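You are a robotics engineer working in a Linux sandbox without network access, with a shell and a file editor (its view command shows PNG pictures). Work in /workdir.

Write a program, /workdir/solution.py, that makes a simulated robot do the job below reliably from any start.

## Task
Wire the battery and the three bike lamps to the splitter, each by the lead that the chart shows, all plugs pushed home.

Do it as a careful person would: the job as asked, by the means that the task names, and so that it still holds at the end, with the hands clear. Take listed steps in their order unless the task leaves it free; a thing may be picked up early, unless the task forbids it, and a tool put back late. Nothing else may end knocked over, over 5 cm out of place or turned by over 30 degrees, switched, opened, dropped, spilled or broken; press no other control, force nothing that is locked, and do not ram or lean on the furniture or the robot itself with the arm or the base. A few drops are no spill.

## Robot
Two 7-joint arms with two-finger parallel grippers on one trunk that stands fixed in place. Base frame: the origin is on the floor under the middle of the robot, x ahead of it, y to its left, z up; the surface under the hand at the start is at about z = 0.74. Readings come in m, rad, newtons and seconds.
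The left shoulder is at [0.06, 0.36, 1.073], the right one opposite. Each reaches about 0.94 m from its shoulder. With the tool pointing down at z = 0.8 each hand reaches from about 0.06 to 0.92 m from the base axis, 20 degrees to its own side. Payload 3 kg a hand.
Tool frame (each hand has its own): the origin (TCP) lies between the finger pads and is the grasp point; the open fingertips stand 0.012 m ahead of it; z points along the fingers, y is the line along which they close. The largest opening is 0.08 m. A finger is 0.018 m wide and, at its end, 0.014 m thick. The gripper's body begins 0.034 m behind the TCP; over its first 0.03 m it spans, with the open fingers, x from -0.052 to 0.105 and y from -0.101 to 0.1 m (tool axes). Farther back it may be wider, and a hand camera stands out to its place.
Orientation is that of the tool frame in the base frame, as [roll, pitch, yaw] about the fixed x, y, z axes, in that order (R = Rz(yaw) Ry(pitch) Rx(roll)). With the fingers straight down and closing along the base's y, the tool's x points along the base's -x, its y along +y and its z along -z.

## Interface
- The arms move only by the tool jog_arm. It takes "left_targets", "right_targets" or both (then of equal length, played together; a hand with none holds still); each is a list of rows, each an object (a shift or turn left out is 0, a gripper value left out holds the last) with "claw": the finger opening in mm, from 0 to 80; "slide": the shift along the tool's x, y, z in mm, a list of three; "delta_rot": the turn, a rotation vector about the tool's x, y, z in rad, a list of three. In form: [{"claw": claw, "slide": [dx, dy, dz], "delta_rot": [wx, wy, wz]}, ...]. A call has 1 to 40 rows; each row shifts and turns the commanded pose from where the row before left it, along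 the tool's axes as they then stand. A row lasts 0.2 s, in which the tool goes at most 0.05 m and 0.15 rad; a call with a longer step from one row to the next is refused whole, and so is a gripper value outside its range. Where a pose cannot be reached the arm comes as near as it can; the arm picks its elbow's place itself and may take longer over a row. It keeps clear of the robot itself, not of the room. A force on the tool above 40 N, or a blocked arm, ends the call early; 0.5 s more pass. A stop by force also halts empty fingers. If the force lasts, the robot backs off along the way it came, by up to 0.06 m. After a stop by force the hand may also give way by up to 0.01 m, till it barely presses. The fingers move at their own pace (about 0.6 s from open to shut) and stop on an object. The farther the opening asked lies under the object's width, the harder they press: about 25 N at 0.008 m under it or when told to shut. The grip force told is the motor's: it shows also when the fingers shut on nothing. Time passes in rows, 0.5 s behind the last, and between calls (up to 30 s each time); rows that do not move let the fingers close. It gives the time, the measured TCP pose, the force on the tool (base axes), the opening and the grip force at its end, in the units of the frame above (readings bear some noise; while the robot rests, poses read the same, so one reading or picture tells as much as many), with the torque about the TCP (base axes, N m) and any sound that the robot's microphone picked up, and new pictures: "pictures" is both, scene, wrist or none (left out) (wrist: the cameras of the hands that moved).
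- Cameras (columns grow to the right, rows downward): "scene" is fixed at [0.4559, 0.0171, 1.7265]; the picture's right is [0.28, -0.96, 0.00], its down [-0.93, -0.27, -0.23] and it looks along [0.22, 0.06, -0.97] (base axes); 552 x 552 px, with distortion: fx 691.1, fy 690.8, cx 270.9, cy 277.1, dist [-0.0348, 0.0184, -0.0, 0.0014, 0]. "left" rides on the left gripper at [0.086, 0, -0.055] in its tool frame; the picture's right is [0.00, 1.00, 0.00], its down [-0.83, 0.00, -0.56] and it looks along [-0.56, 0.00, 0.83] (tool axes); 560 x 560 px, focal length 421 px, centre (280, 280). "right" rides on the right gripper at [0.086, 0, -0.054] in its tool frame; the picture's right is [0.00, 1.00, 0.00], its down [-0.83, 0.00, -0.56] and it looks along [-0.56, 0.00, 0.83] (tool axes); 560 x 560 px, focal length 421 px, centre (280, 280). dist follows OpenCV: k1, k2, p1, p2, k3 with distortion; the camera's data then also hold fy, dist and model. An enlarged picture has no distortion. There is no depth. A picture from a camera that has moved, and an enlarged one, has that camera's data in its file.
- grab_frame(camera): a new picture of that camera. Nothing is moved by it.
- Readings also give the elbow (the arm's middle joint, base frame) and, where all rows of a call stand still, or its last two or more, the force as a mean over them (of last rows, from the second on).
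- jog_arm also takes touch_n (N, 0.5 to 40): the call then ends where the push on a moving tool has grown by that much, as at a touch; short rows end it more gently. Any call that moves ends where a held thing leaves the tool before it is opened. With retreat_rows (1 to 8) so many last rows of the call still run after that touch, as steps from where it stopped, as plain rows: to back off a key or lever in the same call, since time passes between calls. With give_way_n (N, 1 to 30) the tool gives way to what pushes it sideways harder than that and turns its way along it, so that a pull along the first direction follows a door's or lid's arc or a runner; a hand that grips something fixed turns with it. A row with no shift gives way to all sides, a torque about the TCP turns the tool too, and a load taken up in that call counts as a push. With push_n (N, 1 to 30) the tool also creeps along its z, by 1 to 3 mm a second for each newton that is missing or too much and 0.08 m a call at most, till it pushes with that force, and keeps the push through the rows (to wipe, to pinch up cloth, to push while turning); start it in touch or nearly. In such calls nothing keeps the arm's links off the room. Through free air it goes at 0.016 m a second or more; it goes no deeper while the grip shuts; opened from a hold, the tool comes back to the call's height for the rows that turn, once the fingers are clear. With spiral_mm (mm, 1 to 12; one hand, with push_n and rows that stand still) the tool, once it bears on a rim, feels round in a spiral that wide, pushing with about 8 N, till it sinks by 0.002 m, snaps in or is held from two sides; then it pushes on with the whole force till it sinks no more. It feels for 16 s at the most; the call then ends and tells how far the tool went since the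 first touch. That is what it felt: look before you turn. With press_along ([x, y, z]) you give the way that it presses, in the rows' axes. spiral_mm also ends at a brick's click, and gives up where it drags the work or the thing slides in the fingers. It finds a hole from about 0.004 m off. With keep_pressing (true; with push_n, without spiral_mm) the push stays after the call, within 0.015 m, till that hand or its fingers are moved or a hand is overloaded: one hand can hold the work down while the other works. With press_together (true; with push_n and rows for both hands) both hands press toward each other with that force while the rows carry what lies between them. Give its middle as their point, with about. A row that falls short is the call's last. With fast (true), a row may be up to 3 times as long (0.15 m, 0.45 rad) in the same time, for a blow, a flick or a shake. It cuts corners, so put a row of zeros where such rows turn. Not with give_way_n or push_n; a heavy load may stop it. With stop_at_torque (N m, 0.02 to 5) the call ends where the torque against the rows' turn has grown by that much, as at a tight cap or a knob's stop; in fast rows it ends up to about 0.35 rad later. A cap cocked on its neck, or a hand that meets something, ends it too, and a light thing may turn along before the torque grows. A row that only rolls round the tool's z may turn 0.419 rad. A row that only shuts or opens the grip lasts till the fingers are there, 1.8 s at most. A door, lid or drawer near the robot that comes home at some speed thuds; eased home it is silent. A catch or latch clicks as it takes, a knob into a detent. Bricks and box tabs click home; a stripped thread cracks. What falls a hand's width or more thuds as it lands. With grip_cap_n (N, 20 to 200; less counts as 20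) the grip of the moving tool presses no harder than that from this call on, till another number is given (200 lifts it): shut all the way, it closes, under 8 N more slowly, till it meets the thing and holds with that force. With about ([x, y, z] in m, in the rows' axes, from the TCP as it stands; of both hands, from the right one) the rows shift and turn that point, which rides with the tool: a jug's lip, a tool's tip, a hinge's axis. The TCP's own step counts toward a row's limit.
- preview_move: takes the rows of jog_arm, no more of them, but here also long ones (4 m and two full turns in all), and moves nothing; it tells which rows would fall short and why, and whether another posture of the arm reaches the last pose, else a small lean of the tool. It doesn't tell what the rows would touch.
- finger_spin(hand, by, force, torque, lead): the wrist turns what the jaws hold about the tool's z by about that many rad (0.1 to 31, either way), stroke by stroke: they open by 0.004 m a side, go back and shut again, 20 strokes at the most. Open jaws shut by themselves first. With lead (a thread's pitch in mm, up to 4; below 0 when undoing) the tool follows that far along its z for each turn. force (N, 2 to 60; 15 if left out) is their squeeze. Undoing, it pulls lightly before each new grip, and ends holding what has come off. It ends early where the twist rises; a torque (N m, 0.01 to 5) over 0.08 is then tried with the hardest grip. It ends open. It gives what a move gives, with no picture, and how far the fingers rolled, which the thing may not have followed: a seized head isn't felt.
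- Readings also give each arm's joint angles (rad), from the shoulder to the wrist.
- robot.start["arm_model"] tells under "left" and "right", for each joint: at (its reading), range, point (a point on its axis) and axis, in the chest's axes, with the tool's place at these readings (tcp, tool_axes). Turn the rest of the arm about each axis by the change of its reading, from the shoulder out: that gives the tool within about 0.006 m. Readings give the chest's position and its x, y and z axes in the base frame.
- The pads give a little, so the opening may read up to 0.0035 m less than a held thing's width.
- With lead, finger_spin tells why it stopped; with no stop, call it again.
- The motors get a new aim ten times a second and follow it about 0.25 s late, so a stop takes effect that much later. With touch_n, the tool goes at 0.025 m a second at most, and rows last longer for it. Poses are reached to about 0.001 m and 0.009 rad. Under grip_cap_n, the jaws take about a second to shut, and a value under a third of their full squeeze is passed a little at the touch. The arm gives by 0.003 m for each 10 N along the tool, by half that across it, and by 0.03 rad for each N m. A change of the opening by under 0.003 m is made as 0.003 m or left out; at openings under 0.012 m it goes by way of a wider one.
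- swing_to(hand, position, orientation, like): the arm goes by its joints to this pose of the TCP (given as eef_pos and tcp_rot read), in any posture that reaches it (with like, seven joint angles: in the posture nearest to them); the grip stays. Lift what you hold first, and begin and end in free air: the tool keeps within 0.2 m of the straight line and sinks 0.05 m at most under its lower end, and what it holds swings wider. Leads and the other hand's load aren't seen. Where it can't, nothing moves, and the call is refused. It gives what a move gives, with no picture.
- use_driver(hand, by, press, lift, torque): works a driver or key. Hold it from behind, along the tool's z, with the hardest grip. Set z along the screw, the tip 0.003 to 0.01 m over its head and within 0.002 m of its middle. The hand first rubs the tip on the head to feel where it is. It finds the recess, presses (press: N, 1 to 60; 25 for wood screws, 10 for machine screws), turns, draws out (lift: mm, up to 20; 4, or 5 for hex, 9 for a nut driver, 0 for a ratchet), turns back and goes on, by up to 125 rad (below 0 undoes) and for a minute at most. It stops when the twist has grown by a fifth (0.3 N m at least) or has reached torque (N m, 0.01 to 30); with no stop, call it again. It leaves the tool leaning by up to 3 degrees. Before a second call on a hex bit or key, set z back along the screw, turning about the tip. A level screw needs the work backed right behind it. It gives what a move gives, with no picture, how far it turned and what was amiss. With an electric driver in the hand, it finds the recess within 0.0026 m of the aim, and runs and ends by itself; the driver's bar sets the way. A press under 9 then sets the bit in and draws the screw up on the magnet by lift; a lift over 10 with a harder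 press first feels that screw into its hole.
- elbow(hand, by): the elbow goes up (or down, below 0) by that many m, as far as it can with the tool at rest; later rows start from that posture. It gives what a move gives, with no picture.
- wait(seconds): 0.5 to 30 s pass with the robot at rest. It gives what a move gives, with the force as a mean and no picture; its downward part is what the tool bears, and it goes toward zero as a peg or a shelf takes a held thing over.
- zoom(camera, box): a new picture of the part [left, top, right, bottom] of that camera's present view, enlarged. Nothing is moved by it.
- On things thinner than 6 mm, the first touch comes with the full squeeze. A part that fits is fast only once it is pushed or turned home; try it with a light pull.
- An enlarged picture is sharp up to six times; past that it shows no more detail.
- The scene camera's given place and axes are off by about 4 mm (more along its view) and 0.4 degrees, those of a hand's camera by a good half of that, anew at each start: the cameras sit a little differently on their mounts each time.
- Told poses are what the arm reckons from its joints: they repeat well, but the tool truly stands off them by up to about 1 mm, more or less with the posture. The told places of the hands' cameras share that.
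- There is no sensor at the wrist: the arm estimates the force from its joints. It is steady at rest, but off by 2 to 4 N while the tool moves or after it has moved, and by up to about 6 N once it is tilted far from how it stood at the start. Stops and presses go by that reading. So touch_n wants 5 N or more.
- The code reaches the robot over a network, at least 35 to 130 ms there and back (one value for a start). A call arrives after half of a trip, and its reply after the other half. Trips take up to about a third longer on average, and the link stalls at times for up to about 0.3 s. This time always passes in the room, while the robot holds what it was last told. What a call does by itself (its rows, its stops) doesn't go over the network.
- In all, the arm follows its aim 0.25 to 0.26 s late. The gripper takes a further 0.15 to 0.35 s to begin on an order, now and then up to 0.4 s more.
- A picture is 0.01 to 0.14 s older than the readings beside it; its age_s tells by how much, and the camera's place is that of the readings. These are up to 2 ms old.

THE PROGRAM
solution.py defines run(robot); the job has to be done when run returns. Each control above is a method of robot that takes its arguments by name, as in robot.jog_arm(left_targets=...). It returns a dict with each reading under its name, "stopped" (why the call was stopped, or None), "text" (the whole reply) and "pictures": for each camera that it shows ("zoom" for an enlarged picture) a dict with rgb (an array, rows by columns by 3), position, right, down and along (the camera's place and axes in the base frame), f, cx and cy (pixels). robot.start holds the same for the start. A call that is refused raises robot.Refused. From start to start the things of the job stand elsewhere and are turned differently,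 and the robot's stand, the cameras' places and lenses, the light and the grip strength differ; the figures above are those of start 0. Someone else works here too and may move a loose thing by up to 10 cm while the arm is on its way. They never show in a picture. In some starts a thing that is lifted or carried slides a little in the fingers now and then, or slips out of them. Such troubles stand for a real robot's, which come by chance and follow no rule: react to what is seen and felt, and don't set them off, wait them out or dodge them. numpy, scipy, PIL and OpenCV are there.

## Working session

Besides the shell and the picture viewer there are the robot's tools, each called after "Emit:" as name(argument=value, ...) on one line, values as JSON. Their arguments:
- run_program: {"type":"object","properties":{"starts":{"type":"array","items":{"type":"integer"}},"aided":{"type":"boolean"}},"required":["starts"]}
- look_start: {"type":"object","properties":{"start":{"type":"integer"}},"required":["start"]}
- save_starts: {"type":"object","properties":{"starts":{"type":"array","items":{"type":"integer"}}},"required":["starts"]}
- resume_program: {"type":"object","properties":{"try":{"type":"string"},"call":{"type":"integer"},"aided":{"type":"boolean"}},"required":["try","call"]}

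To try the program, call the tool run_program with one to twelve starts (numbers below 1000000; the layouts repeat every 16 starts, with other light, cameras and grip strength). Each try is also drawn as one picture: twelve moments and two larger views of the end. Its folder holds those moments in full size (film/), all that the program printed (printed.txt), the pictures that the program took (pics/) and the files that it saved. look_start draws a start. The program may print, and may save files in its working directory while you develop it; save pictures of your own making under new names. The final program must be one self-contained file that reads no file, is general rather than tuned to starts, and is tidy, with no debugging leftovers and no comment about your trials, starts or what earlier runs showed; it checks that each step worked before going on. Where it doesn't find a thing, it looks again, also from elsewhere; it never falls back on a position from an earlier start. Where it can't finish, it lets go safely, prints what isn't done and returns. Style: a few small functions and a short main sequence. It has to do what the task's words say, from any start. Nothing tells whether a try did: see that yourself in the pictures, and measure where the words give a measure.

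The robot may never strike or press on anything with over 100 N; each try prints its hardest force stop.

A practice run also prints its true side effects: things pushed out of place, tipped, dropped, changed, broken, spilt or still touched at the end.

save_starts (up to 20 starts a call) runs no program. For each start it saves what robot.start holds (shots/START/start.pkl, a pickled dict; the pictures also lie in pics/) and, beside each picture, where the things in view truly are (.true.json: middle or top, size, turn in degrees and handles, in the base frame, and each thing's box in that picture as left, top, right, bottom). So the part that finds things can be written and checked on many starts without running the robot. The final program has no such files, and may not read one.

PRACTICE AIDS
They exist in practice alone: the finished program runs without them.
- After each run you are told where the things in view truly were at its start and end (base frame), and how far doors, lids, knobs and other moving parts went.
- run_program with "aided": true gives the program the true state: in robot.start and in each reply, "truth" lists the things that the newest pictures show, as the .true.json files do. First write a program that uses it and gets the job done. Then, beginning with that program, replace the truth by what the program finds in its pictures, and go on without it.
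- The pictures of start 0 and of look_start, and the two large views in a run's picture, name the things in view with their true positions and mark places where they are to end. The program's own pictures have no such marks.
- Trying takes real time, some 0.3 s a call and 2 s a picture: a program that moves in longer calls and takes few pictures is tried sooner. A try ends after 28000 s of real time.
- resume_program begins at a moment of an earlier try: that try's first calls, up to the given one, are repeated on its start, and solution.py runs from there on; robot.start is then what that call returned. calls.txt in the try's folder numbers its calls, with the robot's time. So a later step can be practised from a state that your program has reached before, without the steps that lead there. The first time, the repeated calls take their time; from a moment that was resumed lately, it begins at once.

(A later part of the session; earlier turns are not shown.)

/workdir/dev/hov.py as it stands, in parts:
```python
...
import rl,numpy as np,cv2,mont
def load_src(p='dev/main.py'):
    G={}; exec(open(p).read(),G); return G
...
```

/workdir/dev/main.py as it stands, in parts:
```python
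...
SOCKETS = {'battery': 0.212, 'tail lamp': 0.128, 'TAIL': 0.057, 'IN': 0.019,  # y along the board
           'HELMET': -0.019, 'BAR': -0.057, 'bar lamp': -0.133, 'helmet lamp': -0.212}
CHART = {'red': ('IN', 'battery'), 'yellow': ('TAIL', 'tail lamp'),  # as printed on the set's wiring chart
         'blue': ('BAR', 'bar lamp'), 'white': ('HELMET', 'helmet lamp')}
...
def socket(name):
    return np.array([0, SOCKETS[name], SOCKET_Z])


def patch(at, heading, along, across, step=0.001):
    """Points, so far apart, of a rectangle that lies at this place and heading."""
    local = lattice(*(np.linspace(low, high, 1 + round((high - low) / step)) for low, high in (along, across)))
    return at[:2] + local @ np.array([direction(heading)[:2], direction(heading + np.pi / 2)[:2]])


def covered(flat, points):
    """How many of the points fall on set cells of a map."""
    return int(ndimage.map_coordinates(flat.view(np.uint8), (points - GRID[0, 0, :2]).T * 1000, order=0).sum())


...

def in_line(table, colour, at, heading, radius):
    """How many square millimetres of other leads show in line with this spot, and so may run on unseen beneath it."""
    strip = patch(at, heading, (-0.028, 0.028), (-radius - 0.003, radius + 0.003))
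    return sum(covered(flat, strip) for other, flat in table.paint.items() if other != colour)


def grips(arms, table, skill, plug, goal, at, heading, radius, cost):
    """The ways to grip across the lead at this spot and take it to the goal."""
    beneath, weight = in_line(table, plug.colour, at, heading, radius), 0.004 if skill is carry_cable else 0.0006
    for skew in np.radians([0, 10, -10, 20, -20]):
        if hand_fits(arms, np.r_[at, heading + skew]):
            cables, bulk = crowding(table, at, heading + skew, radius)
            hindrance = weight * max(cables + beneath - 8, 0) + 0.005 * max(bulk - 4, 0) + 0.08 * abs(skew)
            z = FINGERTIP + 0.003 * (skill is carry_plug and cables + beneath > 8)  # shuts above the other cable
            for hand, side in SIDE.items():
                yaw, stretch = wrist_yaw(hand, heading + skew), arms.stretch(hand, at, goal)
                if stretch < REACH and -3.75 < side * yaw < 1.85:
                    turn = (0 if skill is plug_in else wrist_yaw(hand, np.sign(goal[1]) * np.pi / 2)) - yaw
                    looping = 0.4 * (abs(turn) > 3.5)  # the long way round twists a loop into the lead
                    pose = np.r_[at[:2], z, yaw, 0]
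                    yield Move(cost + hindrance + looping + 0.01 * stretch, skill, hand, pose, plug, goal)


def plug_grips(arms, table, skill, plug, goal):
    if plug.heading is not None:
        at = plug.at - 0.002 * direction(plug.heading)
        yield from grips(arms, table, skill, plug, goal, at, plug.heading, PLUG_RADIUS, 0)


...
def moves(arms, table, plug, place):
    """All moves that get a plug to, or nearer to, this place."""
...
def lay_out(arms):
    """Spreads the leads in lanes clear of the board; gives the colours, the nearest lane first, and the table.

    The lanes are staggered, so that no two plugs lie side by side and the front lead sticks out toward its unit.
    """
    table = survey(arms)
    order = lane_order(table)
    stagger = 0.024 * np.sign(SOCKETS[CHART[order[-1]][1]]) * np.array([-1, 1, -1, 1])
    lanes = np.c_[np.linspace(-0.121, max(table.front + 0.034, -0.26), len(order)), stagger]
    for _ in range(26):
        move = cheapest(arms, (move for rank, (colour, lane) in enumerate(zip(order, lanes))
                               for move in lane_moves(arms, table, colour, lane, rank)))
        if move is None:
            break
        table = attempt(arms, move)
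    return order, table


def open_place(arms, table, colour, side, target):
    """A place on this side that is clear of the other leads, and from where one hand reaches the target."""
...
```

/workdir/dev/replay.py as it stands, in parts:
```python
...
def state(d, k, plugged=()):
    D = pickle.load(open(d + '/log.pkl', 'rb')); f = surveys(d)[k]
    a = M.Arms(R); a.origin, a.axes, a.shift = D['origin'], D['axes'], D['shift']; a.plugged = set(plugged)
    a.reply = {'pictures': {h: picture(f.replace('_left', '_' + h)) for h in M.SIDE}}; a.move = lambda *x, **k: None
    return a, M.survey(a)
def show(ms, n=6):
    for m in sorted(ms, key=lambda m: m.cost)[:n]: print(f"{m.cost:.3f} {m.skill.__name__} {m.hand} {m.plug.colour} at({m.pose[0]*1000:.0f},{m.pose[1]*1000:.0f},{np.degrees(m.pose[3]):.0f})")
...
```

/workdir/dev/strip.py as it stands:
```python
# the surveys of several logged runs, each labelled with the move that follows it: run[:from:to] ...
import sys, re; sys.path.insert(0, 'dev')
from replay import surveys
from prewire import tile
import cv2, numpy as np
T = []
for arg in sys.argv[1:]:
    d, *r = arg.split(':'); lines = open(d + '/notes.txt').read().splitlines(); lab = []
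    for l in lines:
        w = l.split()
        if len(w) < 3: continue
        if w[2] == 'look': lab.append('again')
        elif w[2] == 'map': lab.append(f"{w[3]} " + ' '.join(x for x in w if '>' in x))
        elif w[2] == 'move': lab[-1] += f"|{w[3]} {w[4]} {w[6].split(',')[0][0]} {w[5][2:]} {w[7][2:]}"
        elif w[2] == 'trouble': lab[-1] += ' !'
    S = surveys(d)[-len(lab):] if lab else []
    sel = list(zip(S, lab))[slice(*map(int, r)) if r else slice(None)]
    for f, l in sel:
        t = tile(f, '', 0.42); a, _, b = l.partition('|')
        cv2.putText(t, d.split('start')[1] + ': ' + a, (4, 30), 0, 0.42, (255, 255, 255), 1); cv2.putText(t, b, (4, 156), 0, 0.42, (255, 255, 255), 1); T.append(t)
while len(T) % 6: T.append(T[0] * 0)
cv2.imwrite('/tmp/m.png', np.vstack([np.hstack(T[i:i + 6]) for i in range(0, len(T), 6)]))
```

View /tmp/m.png

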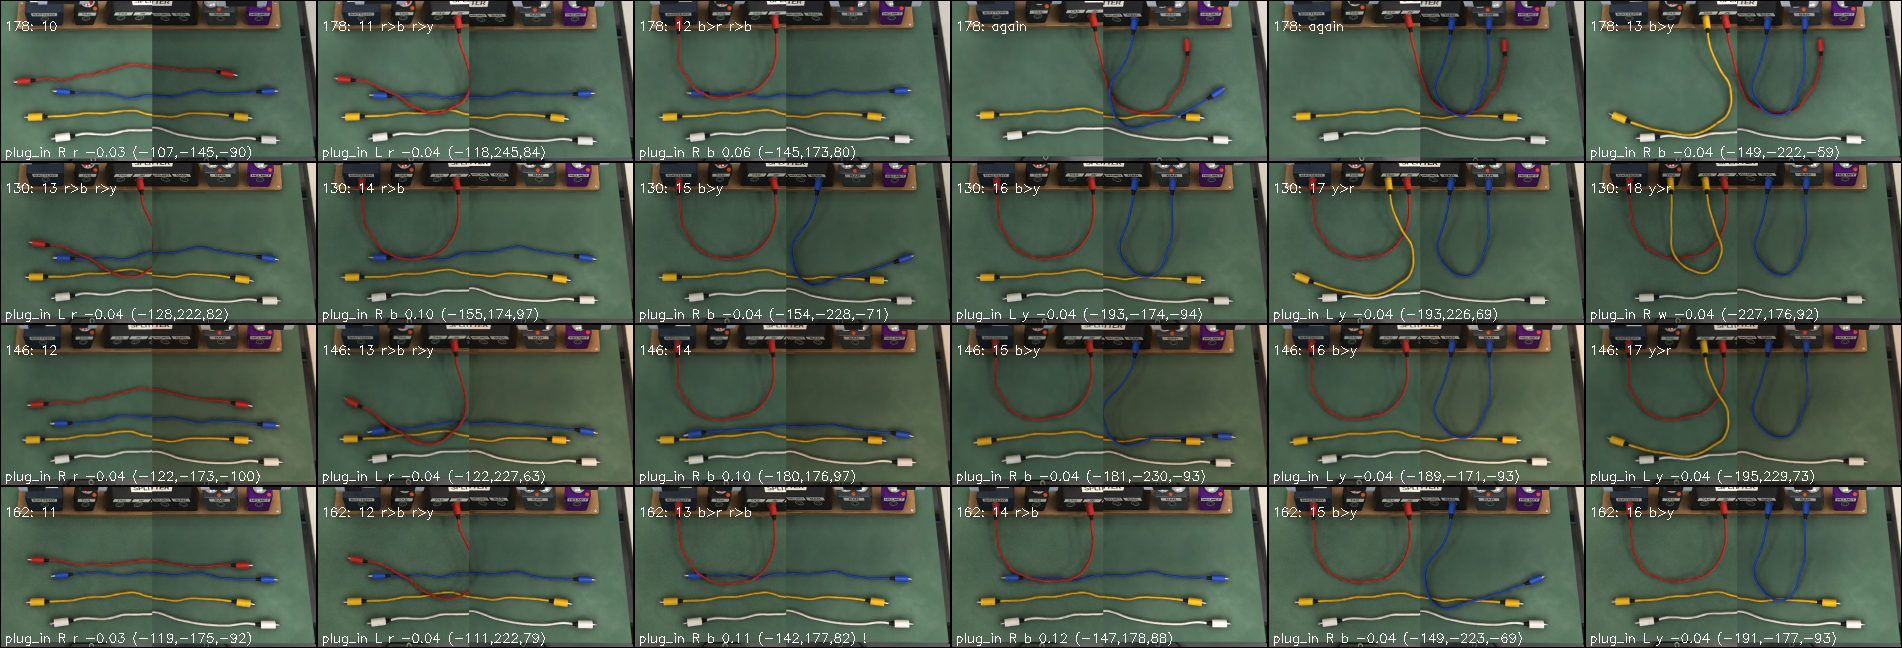

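```bash
cd /workdir && cat > dev/orders.py <<'EOF'
import glob, re
rows = []
for f in sorted(glob.glob('runs/0[3-6]*/notes.txt')):
    st = int(re.search(r'start(\d+)', f).group(1)); L = [l.split() for l in open(f) if ' move plug_in' in l]
    if len(L) < 8: continue
    order = ''.join(dict.fromkeys(w[6][0] for w in L))
    second = [w for w in L if w[6][0] == order[1]]
    rows.append((st % 16, f.split('/')[1], order, ' '.join(w[5][2:] + w[6] for w in second)))
for r in sorted(rows):
    if r[2][0] in 'rw': print(*r)
print({l: {r[2] for r in rows if r[0] == l} for l in range(16)})
EOF
python dev/orders.py
```

```text
2 066_start130 rbyw 0.10b(-155,176,87) -0.04b(-153,-230,-71)
2 066_start146 rbyw 0.10b(-181,178,97) -0.04b(-181,-232,-93)
2 066_start162 rbyw 0.11b(-142,179,92) 0.12b(-147,180,88) -0.04b(-149,-224,-69)
2 066_start178 rbyw 0.06b(-145,175,90) -0.04b(-148,-224,-59)
{0: {'brwy'}, 1: set(), 2: {'rbyw', 'bryw'}, 3: {'byrw'}, 4: set(), 5: set(), 6: set(), 7: {'bwyr'}, 8: {'brwy'}, 9: {'brwy'}, 10: {'brwy'}, 11: {'brwy'}, 12: {'brwy'}, 13: {'brwy'}, 14: {'bryw'}, 15: {'brwy'}}
```

```bash
cd /workdir && cat dev/off.py | head -30; grep -h " move plug_in" runs/0[4-6]*/notes.txt | awk '{c=substr($6,3)+0; if (c>-0.02) n++; t++} END {print n, t}'; grep " move plug_in" runs/0[4-6]*/notes.txt | awk '{c=substr($6,3)+0; if (c>-0.02) print}' | cut -c1-150
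```

```text
# offline perception on the pictures of a run without logs
import json, cv2, numpy as np, sys
sys.path.insert(0, '/workdir/dev')
import main as M
def picture(f):
    j = json.load(open(f + '.json')); j = {k: np.array(v) if isinstance(v, list) else v for k, v in j.items()}
    j['rgb'] = cv2.imread(f + '.png')[..., ::-1].copy(); return j
def view(f, origin): return M.View(picture(f), np.array(origin), np.eye(3), np.zeros(3))
26 182
runs/052_start112/notes.txt:[357s #142] move plug_in L c=0.02 w(-148,185,89) at(-148,183,99) to(0,-19)
runs/052_start114/notes.txt:[296s #123] move plug_in R c=0.04 b(-124,-194,-30) at(-126,-193,-40) to(0,-133)
runs/052_start114/notes.txt:[323s #138] move plug_in R c=0.01 r(-204,-212,175) at(-202,-213,185) to(0,19)
runs/052_start114/notes.txt:[375s #155] move plug_in R c=0.05 r(-144,-199,11) at(-146,-199,11) to(0,19)
runs/052_start115/notes.txt:[365s #148] move plug_in R c=0.07 b(-137,-201,-82) at(-137,-199,-92) to(0,-133)
runs/052_start115/notes.txt:[393s #162] move plug_in R c=0.06 b(-138,-202,-72) at(-139,-200,-82) to(0,-133)
runs/052_start115/notes.txt:[508s #214] move plug_in L c=0.04 y(-169,-206,-120) at(-168,-204,-130) to(0,57)
runs/052_start121/notes.txt:[287s #120] move plug_in R c=0.03 r(-170,-174,-103) at(-170,-172,-103) to(0,19)
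runs/052_start153/notes.txt:[231s #90] move plug_in R c=0.05 b(-114,178,96) at(-114,176,96) to(0,-57)
runs/052_start169/notes.txt:[233s #93] move plug_in R c=0.05 b(-120,179,90) at(-120,177,90) to(0,-57)
runs/052_start185/notes.txt:[277s #110] move plug_in R c=0.05 b(-135,175,86) at(-135,173,86) to(0,-57)
runs/052_start185/notes.txt:[349s #142] move plug_in R c=0.04 r(-167,-185,-89) at(-167,-183,-89) to(0,19)
runs/066_start130/notes.txt:[253s #98] move plug_in R c=0.00 r(-121,-177,-91) at(-121,-175,-91) to(0,19)
runs/066_start130/notes.txt:[316s #127] move plug_in R c=0.10 b(-155,176,87) at(-155,174,97) to(0,-57)
runs/066_start131/notes.txt:[426s #171] move plug_in L c=-0.00 r(-190,-175,-100) at(-189,-173,-100) to(0,19)
runs/066_start146/notes.txt:[306s #127] move plug_in R c=0.10 b(-181,178,97) at(-180,176,97) to(0,-57)
runs/066_start147/notes.txt:[421s #169] move plug_in L c=0.02 r(-192,-180,-99) at(-192,-178,-99) to(0,19)
runs/066_start162/notes.txt:[294s #117] move plug_in R c=0.11 b(-142,179,92) at(-142,177,82) to(0,-57)
runs/066_start162/notes.txt:[308s #124] move plug_in R c=0.12 b(-147,180,88) at(-147,178,88) to(0,-57)
runs/066_start178/notes.txt:[278s #108] move plug_in R c=0.06 b(-145,175,90) at(-145,173,80) to(0,-57)
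runs/066_start217/notes.txt:[244s #91] move plug_in R c=0.00 b(-118,177,89) at(-118,175,79) to(0,-57)
runs/066_start217/notes.txt:[305s #120] move plug_in R c=0.06 r(-171,-172,-105) at(-170,-170,-105) to(0,19)
runs/066_start233/notes.txt:[228s #89] move plug_in R c=-0.01 b(-121,181,89) at(-121,179,89) to(0,-57)
runs/066_start233/notes.txt:[290s #118] move plug_in R c=0.04 r(-170,-175,-102) at(-170,-173,-102) to(0,19)
runs/066_start249/notes.txt:[257s #100] move plug_in R c=0.01 b(-123,179,89) at(-123,177,89) to(0,-57)
runs/066_start249/notes.txt:[322s #129] move plug_in R c=0.06 r(-170,-178,-98) at(-169,-176,-98) to(0,19)
```

```bash
cd /workdir && python - <<'EOF'
s=open('dev/main.py').read()
old=s[s.index("def in_line("):s.index("def grips(")]
new='''def in_line(arms, table, colour, at, heading, radius):
    """How many square millimetres of other leads show in line with this spot, and so may run on unseen beneath it.

    A wired lead counts threefold, since it would be pulled out of its socket if the fingers took it along.
    """
    strip = patch(at, heading, (-0.028, 0.028), (-radius - 0.003, radius + 0.003))
    return sum(covered(flat, strip) * (3 if arms.plugged & set(CHART[other]) else 1)
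               for other, flat in table.paint.items() if other != colour)


'''
s=s.replace(old,new)
s=s.replace("""    beneath, weight = in_line(table, plug.colour, at, heading, radius), 0.004 if skill is carry_cable else 0.0006
""","""    beneath = in_line(arms, table, plug.colour, at, heading, radius)
    weight = 0.004 if skill is carry_cable else 0.0006
""")
s=s.replace("""    stagger = 0.024 * np.sign(SOCKETS[CHART[order[-1]][1]]) * np.array([-1, 1, -1, 1])
""","""    first, last = (SOCKETS[CHART[colour][1]] for colour in (order[0], order[-1]))
    stagger = 0.024 * np.sign(last) * np.array([-1, 1, -1, 1])
    if abs(first) > 0.2 and first * last < 0:  # the first lead's wide loop would come to lie on the second one's plug
        stagger *= (-1, -1, 0, 1)
""")
open('dev/main.py','w').write(s)
EOF
cat > /tmp/t.py <<'EOF'
import sys; sys.path.insert(0,'/workdir/dev')
from replay import *
import re
for d,k in (('066_start178',12),('066_start130',14),('066_start146',14),('066_start162',13)):
    a,t=state('runs/'+d,k,('IN','battery'))
    plug=t.plugs['blue'][-1]; place=M.open_place(a,t,'blue',1,M.socket('BAR'))
    o=[m._replace(cost=m.cost-M.EASY) for m in M.plug_grips(a,t,M.plug_in,plug,M.socket('BAR'))]+list(M.moves(a,t,plug,place))
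    print(d,plug.at,place); show(o,4)
EOF
python /tmp/t.py
```

```text
066_start178 [-0.14505816  0.17498492  0.0065    ] [-0.146  0.221  0.004]
0.181 carry_cable left blue at(-152,33,101)
0.183 carry_cable right blue at(-152,33,101)
0.189 carry_cable left blue at(-150,22,101)
0.190 carry_cable right blue at(-150,22,101)
066_start130 [-0.15505171  0.17571438  0.0065    ] [-0.146  0.218  0.004]
0.188 plug_in right blue at(-155,174,97)
0.189 plug_in left blue at(-155,174,97)
0.192 plug_in right blue at(-155,174,87)
0.193 plug_in left blue at(-155,174,87)
066_start146 [-0.18052984  0.17815589  0.0065    ] [-0.146  0.223  0.004]
0.097 plug_in right blue at(-180,176,97)
0.098 plug_in left blue at(-180,176,97)
0.115 plug_in right blue at(-180,176,87)
0.116 plug_in left blue at(-180,176,87)
066_start162 [-0.1422911   0.17931268  0.0065    ] [-0.146  0.219  0.004]
0.241 carry_cable left blue at(-137,-12,76)
0.242 carry_cable right blue at(-137,-12,76)
0.243 carry_cable left blue at(-138,-28,86)
0.244 carry_cable right blue at(-138,-28,86)
```

```bash
cd /workdir && cp dev/main_v6.py dev/main.py && python - <<'EOF'
s=open('dev/main.py').read()
s=s.replace("""    stagger = 0.024 * np.sign(SOCKETS[CHART[order[-1]][1]]) * np.array([-1, 1, -1, 1])
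""","""    first, last = (SOCKETS[CHART[colour][1]] for colour in (order[0], order[-1]))
    stagger = 0.024 * np.sign(last) * np.array([-1, 1, -1, 1])
    if abs(first) > 0.2 and first * last < 0:  # the first lead's wide loop would come to lie on the second one's plug
        stagger *= (-1, -1, 0, 1)
""")
open('dev/main.py','w').write(s)
EOF
cat dev/main.py dev/dbg.py > solution.py && python -c "compile(open('solution.py').read(),'s','exec')"
```

```text
(no output)
```

Emit:
run_program(starts=[194,210,226,242,113,116,117,118])

```text
start 194: the program ran to its end; ended at 620 s after 265 calls; force stops 0; side effects: none; picture: runs/067_start194/film.png
truly, at the start (base frame, m): blue lead middle [0.577, -0.023, 0.744]; blue plug middle [0.57, 0.179, 0.747], turned 1.0 degrees; blue plug middle [0.58, -0.225, 0.746], turned -179.0 degrees; red lead middle [0.563, 0.044, 0.743]; red plug middle [0.595, 0.243, 0.746], turned -8.0 degrees; red plug middle [0.535, -0.156, 0.746], turned 171.0 degrees; white lead middle [0.482, -0.076, 0.744]; white plug middle [0.442, 0.12, 0.746], turned 7.0 degrees; white plug middle [0.518, -0.274, 0.746], turned -170.0 degrees; yellow lead middle [0.496, 0.034, 0.743]; yellow plug middle [0.507, 0.235, 0.746], turned -5.0 degrees; yellow plug middle [0.473, -0.167, 0.746], turned 172.0 degrees; pedal platform middle [0.627, 0.41, 0.81], turned -90.0 degrees; spindle nut middle [0.544, 0.44, 0.763], turned -90.0 degrees; wiring chart middle [0.831, 0.003, 0.873], turned -91.0 degrees
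truly, at the end (base frame, m): blue lead middle [0.494, -0.106, 0.763]; blue plug middle [0.599, -0.077, 0.782], turned -90.0 degrees; blue plug middle [0.599, -0.153, 0.782], turned -90.0 degrees; red lead middle [0.502, 0.094, 0.764]; red plug middle [0.599, 0.192, 0.782], turned 90.0 degrees; red plug middle [0.599, -0.001, 0.782], turned 90.0 degrees; white lead middle [0.502, -0.135, 0.768]; white plug middle [0.599, -0.039, 0.782], turned -90.0 degrees; white plug middle [0.599, -0.232, 0.782], turned -90.0 degrees; yellow lead middle [0.494, 0.065, 0.762]; yellow plug middle [0.599, 0.108, 0.782], turned -89.0 degrees; yellow plug middle [0.599, 0.037, 0.782], turned -90.0 degrees; pedal platform middle [0.627, 0.41, 0.81], turned -90.0 degrees; wiring chart middle [0.831, 0.003, 0.873], turned -91.0 degrees
All eight plugs are home.

start 210: the program ran to its end; ended at 635 s after 271 calls; force stops 0; side effects: none; picture: runs/067_start210/film.png
truly, at the start (base frame, m): blue lead middle [0.577, -0.023, 0.744]; blue plug middle [0.57, 0.179, 0.747], turned 1.0 degrees; blue plug middle [0.58, -0.225, 0.746], turned -179.0 degrees; red lead middle [0.563, 0.044, 0.743]; red plug middle [0.595, 0.243, 0.746], turned -8.0 degrees; red plug middle [0.535, -0.156, 0.746], turned 171.0 degrees; white lead middle [0.482, -0.076, 0.744]; white plug middle [0.442, 0.12, 0.746], turned 7.0 degrees; white plug middle [0.518, -0.274, 0.746], turned -170.0 degrees; yellow lead middle [0.496, 0.034, 0.743]; yellow plug middle [0.507, 0.235, 0.746], turned -5.0 degrees; yellow plug middle [0.473, -0.167, 0.746], turned 172.0 degrees; pedal platform middle [0.627, 0.41, 0.81], turned -90.0 degrees; wiring chart middle [0.831, 0.003, 0.873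], turned -91.0 degrees
truly, at the end (base frame, m): blue lead middle [0.494, -0.106, 0.763]; blue plug middle [0.599, -0.077, 0.782], turned -90.0 degrees; blue plug middle [0.599, -0.153, 0.782], turned -90.0 degrees; red lead middle [0.503, 0.091, 0.761]; red plug middle [0.599, 0.192, 0.782], turned -92.0 degrees; red plug middle [0.599, -0.001, 0.782], turned -90.0 degrees; white lead middle [0.502, -0.136, 0.768]; white plug middle [0.599, -0.039, 0.782], turned -90.0 degrees; white plug middle [0.599, -0.232, 0.782], turned -90.0 degrees; yellow lead middle [0.495, 0.064, 0.762]; yellow plug middle [0.599, 0.108, 0.782], turned -90.0 degrees; yellow plug middle [0.599, 0.037, 0.782], turned -89.0 degrees; pedal platform middle [0.627, 0.41, 0.81], turned -90.0 degrees; spindle nut middle [0.544, 0.44, 0.763], turned -90.0 degrees; wiring chart middle [0.831, 0.003, 0.873], turned -91.0 degrees
All eight plugs are home.

start 226: the program ran to its end; ended at 748 s after 332 calls; force stops 0; side effects: none; picture: runs/067_start226/film.png
truly, at the start (base frame, m): blue lead middle [0.577, -0.023, 0.744]; blue plug middle [0.57, 0.179, 0.747], turned 1.0 degrees; blue plug middle [0.58, -0.225, 0.746], turned -179.0 degrees; red lead middle [0.563, 0.044, 0.743]; red plug middle [0.595, 0.243, 0.746], turned -8.0 degrees; red plug middle [0.535, -0.156, 0.746], turned 171.0 degrees; white lead middle [0.482, -0.076, 0.744]; white plug middle [0.442, 0.12, 0.746], turned 7.0 degrees; white plug middle [0.518, -0.274, 0.746], turned -170.0 degrees; yellow lead middle [0.496, 0.034, 0.743]; yellow plug middle [0.507, 0.235, 0.746], turned -5.0 degrees; yellow plug middle [0.473, -0.167, 0.746], turned 172.0 degrees; pedal platform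 middle [0.627, 0.41, 0.81], turned -90.0 degrees; spindle nut middle [0.544, 0.44, 0.763], turned -90.0 degrees; wiring chart middle [0.831, 0.003, 0.873], turned -91.0 degrees
truly, at the end (base frame, m): blue lead middle [0.494, -0.115, 0.764]; blue plug middle [0.599, -0.077, 0.782], turned 90.0 degrees; blue plug middle [0.599, -0.153, 0.782], turned 90.0 degrees; red lead middle [0.504, 0.097, 0.76]; red plug middle [0.599, 0.192, 0.782], turned -90.0 degrees; red plug middle [0.599, -0.001, 0.782], turned -90.0 degrees; white lead middle [0.501, -0.134, 0.77]; white plug middle [0.599, -0.039, 0.782], turned -90.0 degrees; white plug middle [0.599, -0.232, 0.782], turned -90.0 degrees; yellow lead middle [0.495, 0.064, 0.762]; yellow plug middle [0.599, 0.108, 0.782], turned -90.0 degrees; yellow plug middle [0.599, 0.037, 0.782], turned -90.0 degrees; pedal platform middle [0.627, 0.41, 0.81], turned -90.0 degrees; spindle nut middle [0.544, 0.44, 0.763], turned -90.0 degrees; wiring chart middle [0.831, 0.003, 0.873], turned -91.0 degrees
Trying again: the fingers came down on something
Trying again: the fingers came down on something
Trying again: the fingers came down on something
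Trying again: the fingers came down on something
Trying again: the fingers came down on something
Trying again: the fingers came down on something
Trying again: the fingers came down on something
Trying again: the fingers came down on something
Trying again: the fingers came down on something
Trying again: the fingers came down on something
Trying again: the fingers came down on something
All eight plugs are home.

start 242: the program ran to its end; ended at 580 s after 251 calls; force stops 0; side effects: none; picture: runs/067_start242/film.png
truly, at the start (base frame, m): blue lead middle [0.577, -0.024, 0.744]; blue plug middle [0.57, 0.178, 0.747], turned 1.0 degrees; blue plug middle [0.58, -0.226, 0.746], turned -179.0 degrees; red lead middle [0.563, 0.044, 0.743]; red plug middle [0.595, 0.243, 0.746], turned -8.0 degrees; red plug middle [0.534, -0.156, 0.746], turned 171.0 degrees; white lead middle [0.482, -0.076, 0.744]; white plug middle [0.442, 0.12, 0.746], turned 7.0 degrees; white plug middle [0.518, -0.274, 0.746], turned -170.0 degrees; yellow lead middle [0.496, 0.033, 0.743]; yellow plug middle [0.507, 0.235, 0.746], turned -5.0 degrees; yellow plug middle [0.473, -0.167, 0.746], turned 172.0 degrees; pedal platform middle [0.627, 0.41, 0.81], turned -90.0 degrees; spindle nut middle [0.544, 0.44, 0.763], turned -90.0 degrees
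truly, at the end (base frame, m): blue lead middle [0.494, -0.107, 0.763]; blue plug middle [0.599, -0.077, 0.782], turned -90.0 degrees; blue plug middle [0.599, -0.153, 0.782], turned -90.0 degrees; red lead middle [0.502, 0.094, 0.764]; red plug middle [0.599, 0.192, 0.782], turned 90.0 degrees; red plug middle [0.599, -0.001, 0.782], turned 90.0 degrees; white lead middle [0.501, -0.135, 0.767]; white plug middle [0.599, -0.039, 0.782], turned -90.0 degrees; white plug middle [0.599, -0.232, 0.782], turned -91.0 degrees; yellow lead middle [0.494, 0.066, 0.762]; yellow plug middle [0.599, 0.108, 0.782], turned -90.0 degrees; yellow plug middle [0.599, 0.037, 0.782], turned -90.0 degrees; pedal platform middle [0.627, 0.41, 0.81], turned -90.0 degrees; wiring chart middle [0.831, 0.003, 0.873], turned -91.0 degrees
All eight plugs are home.

start 113: the program ran to its end; ended at 594 s after 264 calls; force stops 0; side effects: none; picture: runs/067_start113/film.png
truly, at the start (base frame, m): blue lead middle [0.642, 0.003, 0.743]; blue plug middle [0.64, 0.205, 0.746], turned 0.0 degrees; blue plug middle [0.643, -0.199, 0.746], turned -180.0 degrees; red lead middle [0.597, 0.072, 0.743]; red plug middle [0.607, 0.273, 0.746], turned -2.0 degrees; red plug middle [0.59, -0.13, 0.746], turned 179.0 degrees; white lead middle [0.572, -0.029, 0.743]; white plug middle [0.547, 0.171, 0.746], turned 7.0 degrees; white plug middle [0.598, -0.229, 0.746], turned -172.0 degrees; yellow lead middle [0.477, 0.007, 0.743]; yellow plug middle [0.477, 0.209, 0.746], turned 0.0 degrees; yellow plug middle [0.476, -0.194, 0.746], turned 180.0 degrees; pedal platform middle [0.677, 0.46, 0.81], turned -90.0 degrees; spindle nut middle [0.594, 0.49, 0.763],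 turned -90.0 degrees; wiring chart middle [0.856, 0.087, 0.873], turned -88.0 degrees
truly, at the end (base frame, m): blue lead middle [0.544, -0.058, 0.762]; blue plug middle [0.649, -0.027, 0.782], turned -90.0 degrees; blue plug middle [0.649, -0.103, 0.782], turned -90.0 degrees; red lead middle [0.554, 0.146, 0.761]; red plug middle [0.649, 0.242, 0.782], turned -90.0 degrees; red plug middle [0.649, 0.049, 0.782], turned -90.0 degrees; white lead middle [0.552, -0.085, 0.767]; white plug middle [0.649, 0.011, 0.782], turned -90.0 degrees; white plug middle [0.649, -0.182, 0.782], turned -90.0 degrees; yellow lead middle [0.545, 0.115, 0.762]; yellow plug middle [0.649, 0.158, 0.782], turned -90.0 degrees; yellow plug middle [0.649, 0.087, 0.782], turned -90.0 degrees; pedal platform middle [0.677, 0.46, 0.81], turned -90.0 degrees; wiring chart middle [0.856, 0.087, 0.873], turned -88.0 degrees
All eight plugs are home.

start 116: the program ran to its end; ended at 614 s after 266 calls; force stops 0; side effects: none; picture: runs/067_start116/film.png
truly, at the start (base frame, m): blue lead middle [0.683, -0.102, 0.743]; blue plug middle [0.695, 0.099, 0.746], turned -5.0 degrees; blue plug middle [0.678, -0.303, 0.746], turned 179.0 degrees; red lead middle [0.665, -0.034, 0.743]; red plug middle [0.687, 0.167, 0.746], turned -7.0 degrees; red plug middle [0.645, -0.234, 0.746], turned 174.0 degrees; white lead middle [0.581, -0.009, 0.743]; white plug middle [0.642, 0.184, 0.746], turned -16.0 degrees; white plug middle [0.522, -0.201, 0.746], turned 165.0 degrees; yellow lead middle [0.547, -0.11, 0.744]; yellow plug middle [0.565, 0.09, 0.746], turned -14.0 degrees; yellow plug middle [0.535, -0.312, 0.746], turned 172.0 degrees; pedal platform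 middle [0.727, 0.36, 0.81], turned -90.0 degrees; spindle nut middle [0.644, 0.39, 0.763], turned -90.0 degrees
truly, at the end (base frame, m): blue lead middle [0.594, -0.156, 0.762]; blue plug middle [0.699, -0.127, 0.782], turned -90.0 degrees; blue plug middle [0.699, -0.203, 0.782], turned -90.0 degrees; red lead middle [0.603, 0.046, 0.76]; red plug middle [0.699, 0.142, 0.782], turned -90.0 degrees; red plug middle [0.699, -0.051, 0.782], turned -90.0 degrees; white lead middle [0.602, -0.186, 0.767]; white plug middle [0.699, -0.089, 0.782], turned -90.0 degrees; white plug middle [0.699, -0.282, 0.782], turned -90.0 degrees; yellow lead middle [0.595, 0.014, 0.762]; yellow plug middle [0.699, 0.058, 0.782], turned -90.0 degrees; yellow plug middle [0.699, -0.013, 0.782], turned -90.0 degrees; pedal platform middle [0.727, 0.36, 0.81], turned -90.0 degrees; wiring chart middle [0.916, -0.137, 0.873], turned -86.0 degrees
All eight plugs are home.

start 117: the program ran to its end; ended at 596 s after 268 calls; force stops 0; side effects: none; picture: runs/067_start117/film.png
truly, at the start (base frame, m): blue lead middle [0.739, 0.109, 0.743]; blue plug middle [0.732, 0.311, 0.746], turned 2.0 degrees; blue plug middle [0.745, -0.092, 0.746], turned -178.0 degrees; red lead middle [0.708, 0.199, 0.743]; red plug middle [0.714, 0.401, 0.746], turned -1.0 degrees; red plug middle [0.704, -0.003, 0.746], turned 179.0 degrees; white lead middle [0.626, 0.017, 0.743]; white plug middle [0.647, 0.218, 0.746], turned -6.0 degrees; white plug middle [0.605, -0.184, 0.746], turned 173.0 degrees; yellow lead middle [0.609, 0.126, 0.743]; yellow plug middle [0.623, 0.326, 0.746], turned -3.0 degrees; yellow plug middle [0.562, -0.069, 0.746], turned 156.0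 degrees; pedal platform middle [0.777, 0.51, 0.81], turned -90.0 degrees
truly, at the end (base frame, m): blue lead middle [0.644, -0.008, 0.762]; blue plug middle [0.749, 0.023, 0.782], turned -90.0 degrees; blue plug middle [0.749, -0.053, 0.782], turned -90.0 degrees; red lead middle [0.654, 0.196, 0.76]; red plug middle [0.749, 0.292, 0.782], turned -90.0 degrees; red plug middle [0.749, 0.099, 0.782], turned -90.0 degrees; white lead middle [0.652, -0.036, 0.767]; white plug middle [0.749, 0.061, 0.782], turned -90.0 degrees; white plug middle [0.749, -0.132, 0.782], turned -90.0 degrees; yellow lead middle [0.645, 0.165, 0.762]; yellow plug middle [0.749, 0.208, 0.782], turned -90.0 degrees; yellow plug middle [0.749, 0.137, 0.782], turned -90.0 degrees; pedal platform middle [0.777, 0.51, 0.81], turned -90.0 degrees; wiring chart middle [0.971, 0.071, 0.873], turned -89.0 degrees
All eight plugs are home.

start 118: the program ran to its end; ended at 600 s after 258 calls; force stops 0; side effects: none; picture: runs/067_start118/film.png
truly, at the start (base frame, m): blue lead middle [0.585, 0.01, 0.743]; blue plug middle [0.596, 0.211, 0.746], turned -3.0 degrees; blue plug middle [0.573, -0.192, 0.746], turned 177.0 degrees; red lead middle [0.534, 0.043, 0.743]; red plug middle [0.528, 0.245, 0.746], turned 2.0 degrees; red plug middle [0.54, -0.159, 0.746], turned -178.0 degrees; white lead middle [0.488, -0.068, 0.744]; white plug middle [0.411, 0.11, 0.746], turned 41.0 degrees; white plug middle [0.502, -0.266, 0.746], turned -179.0 degrees; yellow lead middle [0.494, 0.12, 0.743]; yellow plug middle [0.514, 0.321, 0.746], turned -6.0 degrees; yellow plug middle [0.474, -0.081, 0.746], turned 174.0 degrees; pedal platform middle [0.627, 0.41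, 0.81], turned -90.0 degrees; wiring chart middle [0.794, -0.006, 0.873], turned -93.0 degrees
truly, at the end (base frame, m): blue lead middle [0.493, -0.111, 0.764]; blue plug middle [0.599, -0.077, 0.782], turned -90.0 degrees; blue plug middle [0.599, -0.153, 0.782], turned -89.0 degrees; red lead middle [0.502, 0.092, 0.76]; red plug middle [0.599, 0.192, 0.782], turned -90.0 degrees; red plug middle [0.599, -0.001, 0.782], turned -90.0 degrees; white lead middle [0.501, -0.135, 0.769]; white plug middle [0.599, -0.039, 0.782], turned -90.0 degrees; white plug middle [0.599, -0.232, 0.782], turned -89.0 degrees; yellow lead middle [0.495, 0.064, 0.762]; yellow plug middle [0.599, 0.108, 0.782], turned -89.0 degrees; yellow plug middle [0.599, 0.037, 0.782], turned -90.0 degrees; pedal platform middle [0.627, 0.41, 0.81], turned -90.0 degrees; wiring chart middle [0.794, -0.006, 0.873], turned -93.0 degrees
All eight plugs are home.
```

```bash
cd /workdir && grep -n "move\|trouble\|above\|hover" runs/067_start226/notes.txt | cut -c1-130 | head -80; python dev/strip.py runs/067_start226:4:28
```

```text
3:[7s #3] move carry_plug L c=-0.22 w(-170,141,98) at(-170,139,98) to(-225,176)
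4:[14s #4] hover [-0.4  1.3  0. ] -0.3556 0.9580
5:[18s #6] above 0.0002
8:[30s #12] move rake R c=-0.14 w(-99,-201,-77) at(-72,-193,0) to(-110,-180)
9:[41s #15] above -0.0001
11:[48s #17] move carry_plug R c=-0.22 w(-119,-205,-88) at(-119,-203,-88) to(-225,-224)
12:[54s #18] hover [-0.  -2.1  0. ] -0.9767 0.9523
13:[58s #20] above -0.0003
16:[71s #26] move carry_plug R c=-0.15 y(-139,-145,-97) at(-139,-143,-97) to(-190,-200)
17:[76s #27] hover [0.5 0.9 3.2] -0.5793 0.9747
18:[81s #29] above -0.0001
21:[94s #35] move carry_plug L c=-0.15 y(-113,188,75) at(-113,186,75) to(-190,200)
23:[102s #37] hover [0.4 0.9 0. ] 0.0412 0.9412
24:[106s #39] above 0.0006
27:[118s #45] move rake L c=0.04 b(-42,199,90) at(-20,191,0) to(-110,178)
28:[128s #48] above -0.0002
30:[135s #50] move rake R c=0.01 b(-42,-204,-88) at(-20,-196,0) to(-110,-182)
31:[145s #53] above 0.0001
33:[152s #55] move carry_plug L c=-0.08 b(-131,-193,-114) at(-130,-191,-114) to(-156,-213)
34:[158s #56] hover [-1.  -2.5  0. ] -0.0139 0.9618
35:[163s #58] above -0.0013
38:[175s #64] move carry_plug L c=0.02 b(-132,184,103) at(-131,182,103) to(-156,224)
39:[180s #65] hover [0.3 0.5 0. ] -0.3474 0.9576
40:[185s #67] above -0.0004
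43:[196s #73] move rake R c=0.11 r(-109,-142,-106) at(-80,-108,0) to(-110,-100)
44:[205s #76] above 0.0002
46:[211s #78] move plug_in R c=-0.04 r(-120,-142,-93) at(-119,-140,-93) to(0,19)
47:[216s #79] hover [ 0.2 -2.3  0. ] 0.1561 0.9377
48:[221s #81] above -0.0004
55:[244s #92] move plug_in L c=-0.04 r(-111,249,58) at(-112,247,58) to(0,212)
56:[249s #93] hover [-1.4 -1.5  3.2] -1.2183 0.9851
57:[253s #95] above -0.0000
64:[279s #106] move plug_in R c=-0.03 b(-161,225,93) at(-161,223,83) to(0,-57)
65:[284s #107] hover [-0.5  1.5  0. ] -0.2778 0.9574
66:[289s #109] above -0.0006
73:[311s #120] move plug_in R c=0.21 b(-165,-185,-83) at(-165,-183,-103) to(0,-133)
74:[319s #121] hover [-0.4 -1.9  0. ] -0.8180 0.9526
75:[322s #124] above 0.0075
76:[322s #124] trouble the fingers came down on something
78:[328s #127] move carry_plug R c=0.33 b(-166,-186,-81) at(-166,-184,-101) to(-146,-212)
79:[333s #128] hover [ 0.1 -2.   0. ] -0.8348 0.9600
80:[337s #131] above 0.0052
81:[337s #131] trouble the fingers came down on something
83:[343s #134] move plug_in R c=0.27 b(-165,-186,-81) at(-166,-184,-101) to(0,-133)
84:[348s #135] hover [-0.  -2.1  0. ] -0.8990 0.9580
85:[351s #138] above 0.0081
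86:[351s #138] trouble the fingers came down on something
88:[357s #141] move carry_cable R c=0.39 b(-166,-186,-80) at(-193,-47,-80) to(-146,-178)
89:[367s #145] above 0.0031
90:[367s #145] trouble the fingers came down on something
92:[372s #148] move carry_plug R c=0.29 b(-165,-185,-81) at(-165,-183,-101) to(-146,-177)
93:[377s #149] hover [ 0.1 -2.1  0. ] -0.1803 0.9551
94:[381s #152] above 0.0050
95:[381s #152] trouble the fingers came down on something
97:[387s #155] move plug_in R c=0.25 b(-165,-186,-80) at(-165,-184,-100) to(0,-133)
98:[392s #156] hover [0.5 0.8 3.2] -3.9360 0.9833
99:[396s #159] above 0.0074
100:[396s #159] trouble the fingers came down on something
102:[402s #162] move carry_plug R c=0.31 b(-165,-186,-80) at(-165,-184,-100) to(-146,-178)
103:[407s #163] hover [ 0.1 -2.4  0. ] -0.2973 0.9559
104:[411s #166] above 0.0051
105:[411s #166] trouble the fingers came down on something
107:[416s #169] move plug_in R c=0.26 b(-165,-186,-80) at(-165,-184,-100) to(0,-133)
108:[421s #170] hover [-0.4 -2.   0. ] -0.0049 0.9484
109:[425s #173] above 0.0082
110:[425s #173] trouble the fingers came down on something
112:[431s #176] move carry_cable R c=0.41 b(-165,-186,-79) at(-173,-149,-52) to(-146,-200)
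113:[439s #180] above 0.0038
114:[439s #180] trouble the fingers came down on something
116:[444s #183] move carry_plug R c=0.21 b(-164,-188,-75) at(-164,-186,-95) to(-146,-192)
117:[449s #184] hover [ 0.5 -2.1  0. ] -0.1721 0.9572
118:[453s #187] above 0.0066
119:[453s #187] trouble the fingers came down on something
121:[458s #190] move carry_cable R c=0.32 b(-164,-188,-74) at(-176,-151,-58) to(-146,-200)
122:[467s #194] above 0.0036
123:[467s #194] trouble the fingers came down on something
125:[472s #197] move plug_in R c=0.03 b(-163,-189,-72) at(-164,-188,-72) to(0,-133)
126:[476s #198] hover [-0.1 -2.   0. ] 0.0395 0.9440
127:[481s #200] above -0.0013
134:[503s #211] move plug_in R c=-0.04 y(-194,-206,-84) at(-194,-204,-84) to(0,57)
```

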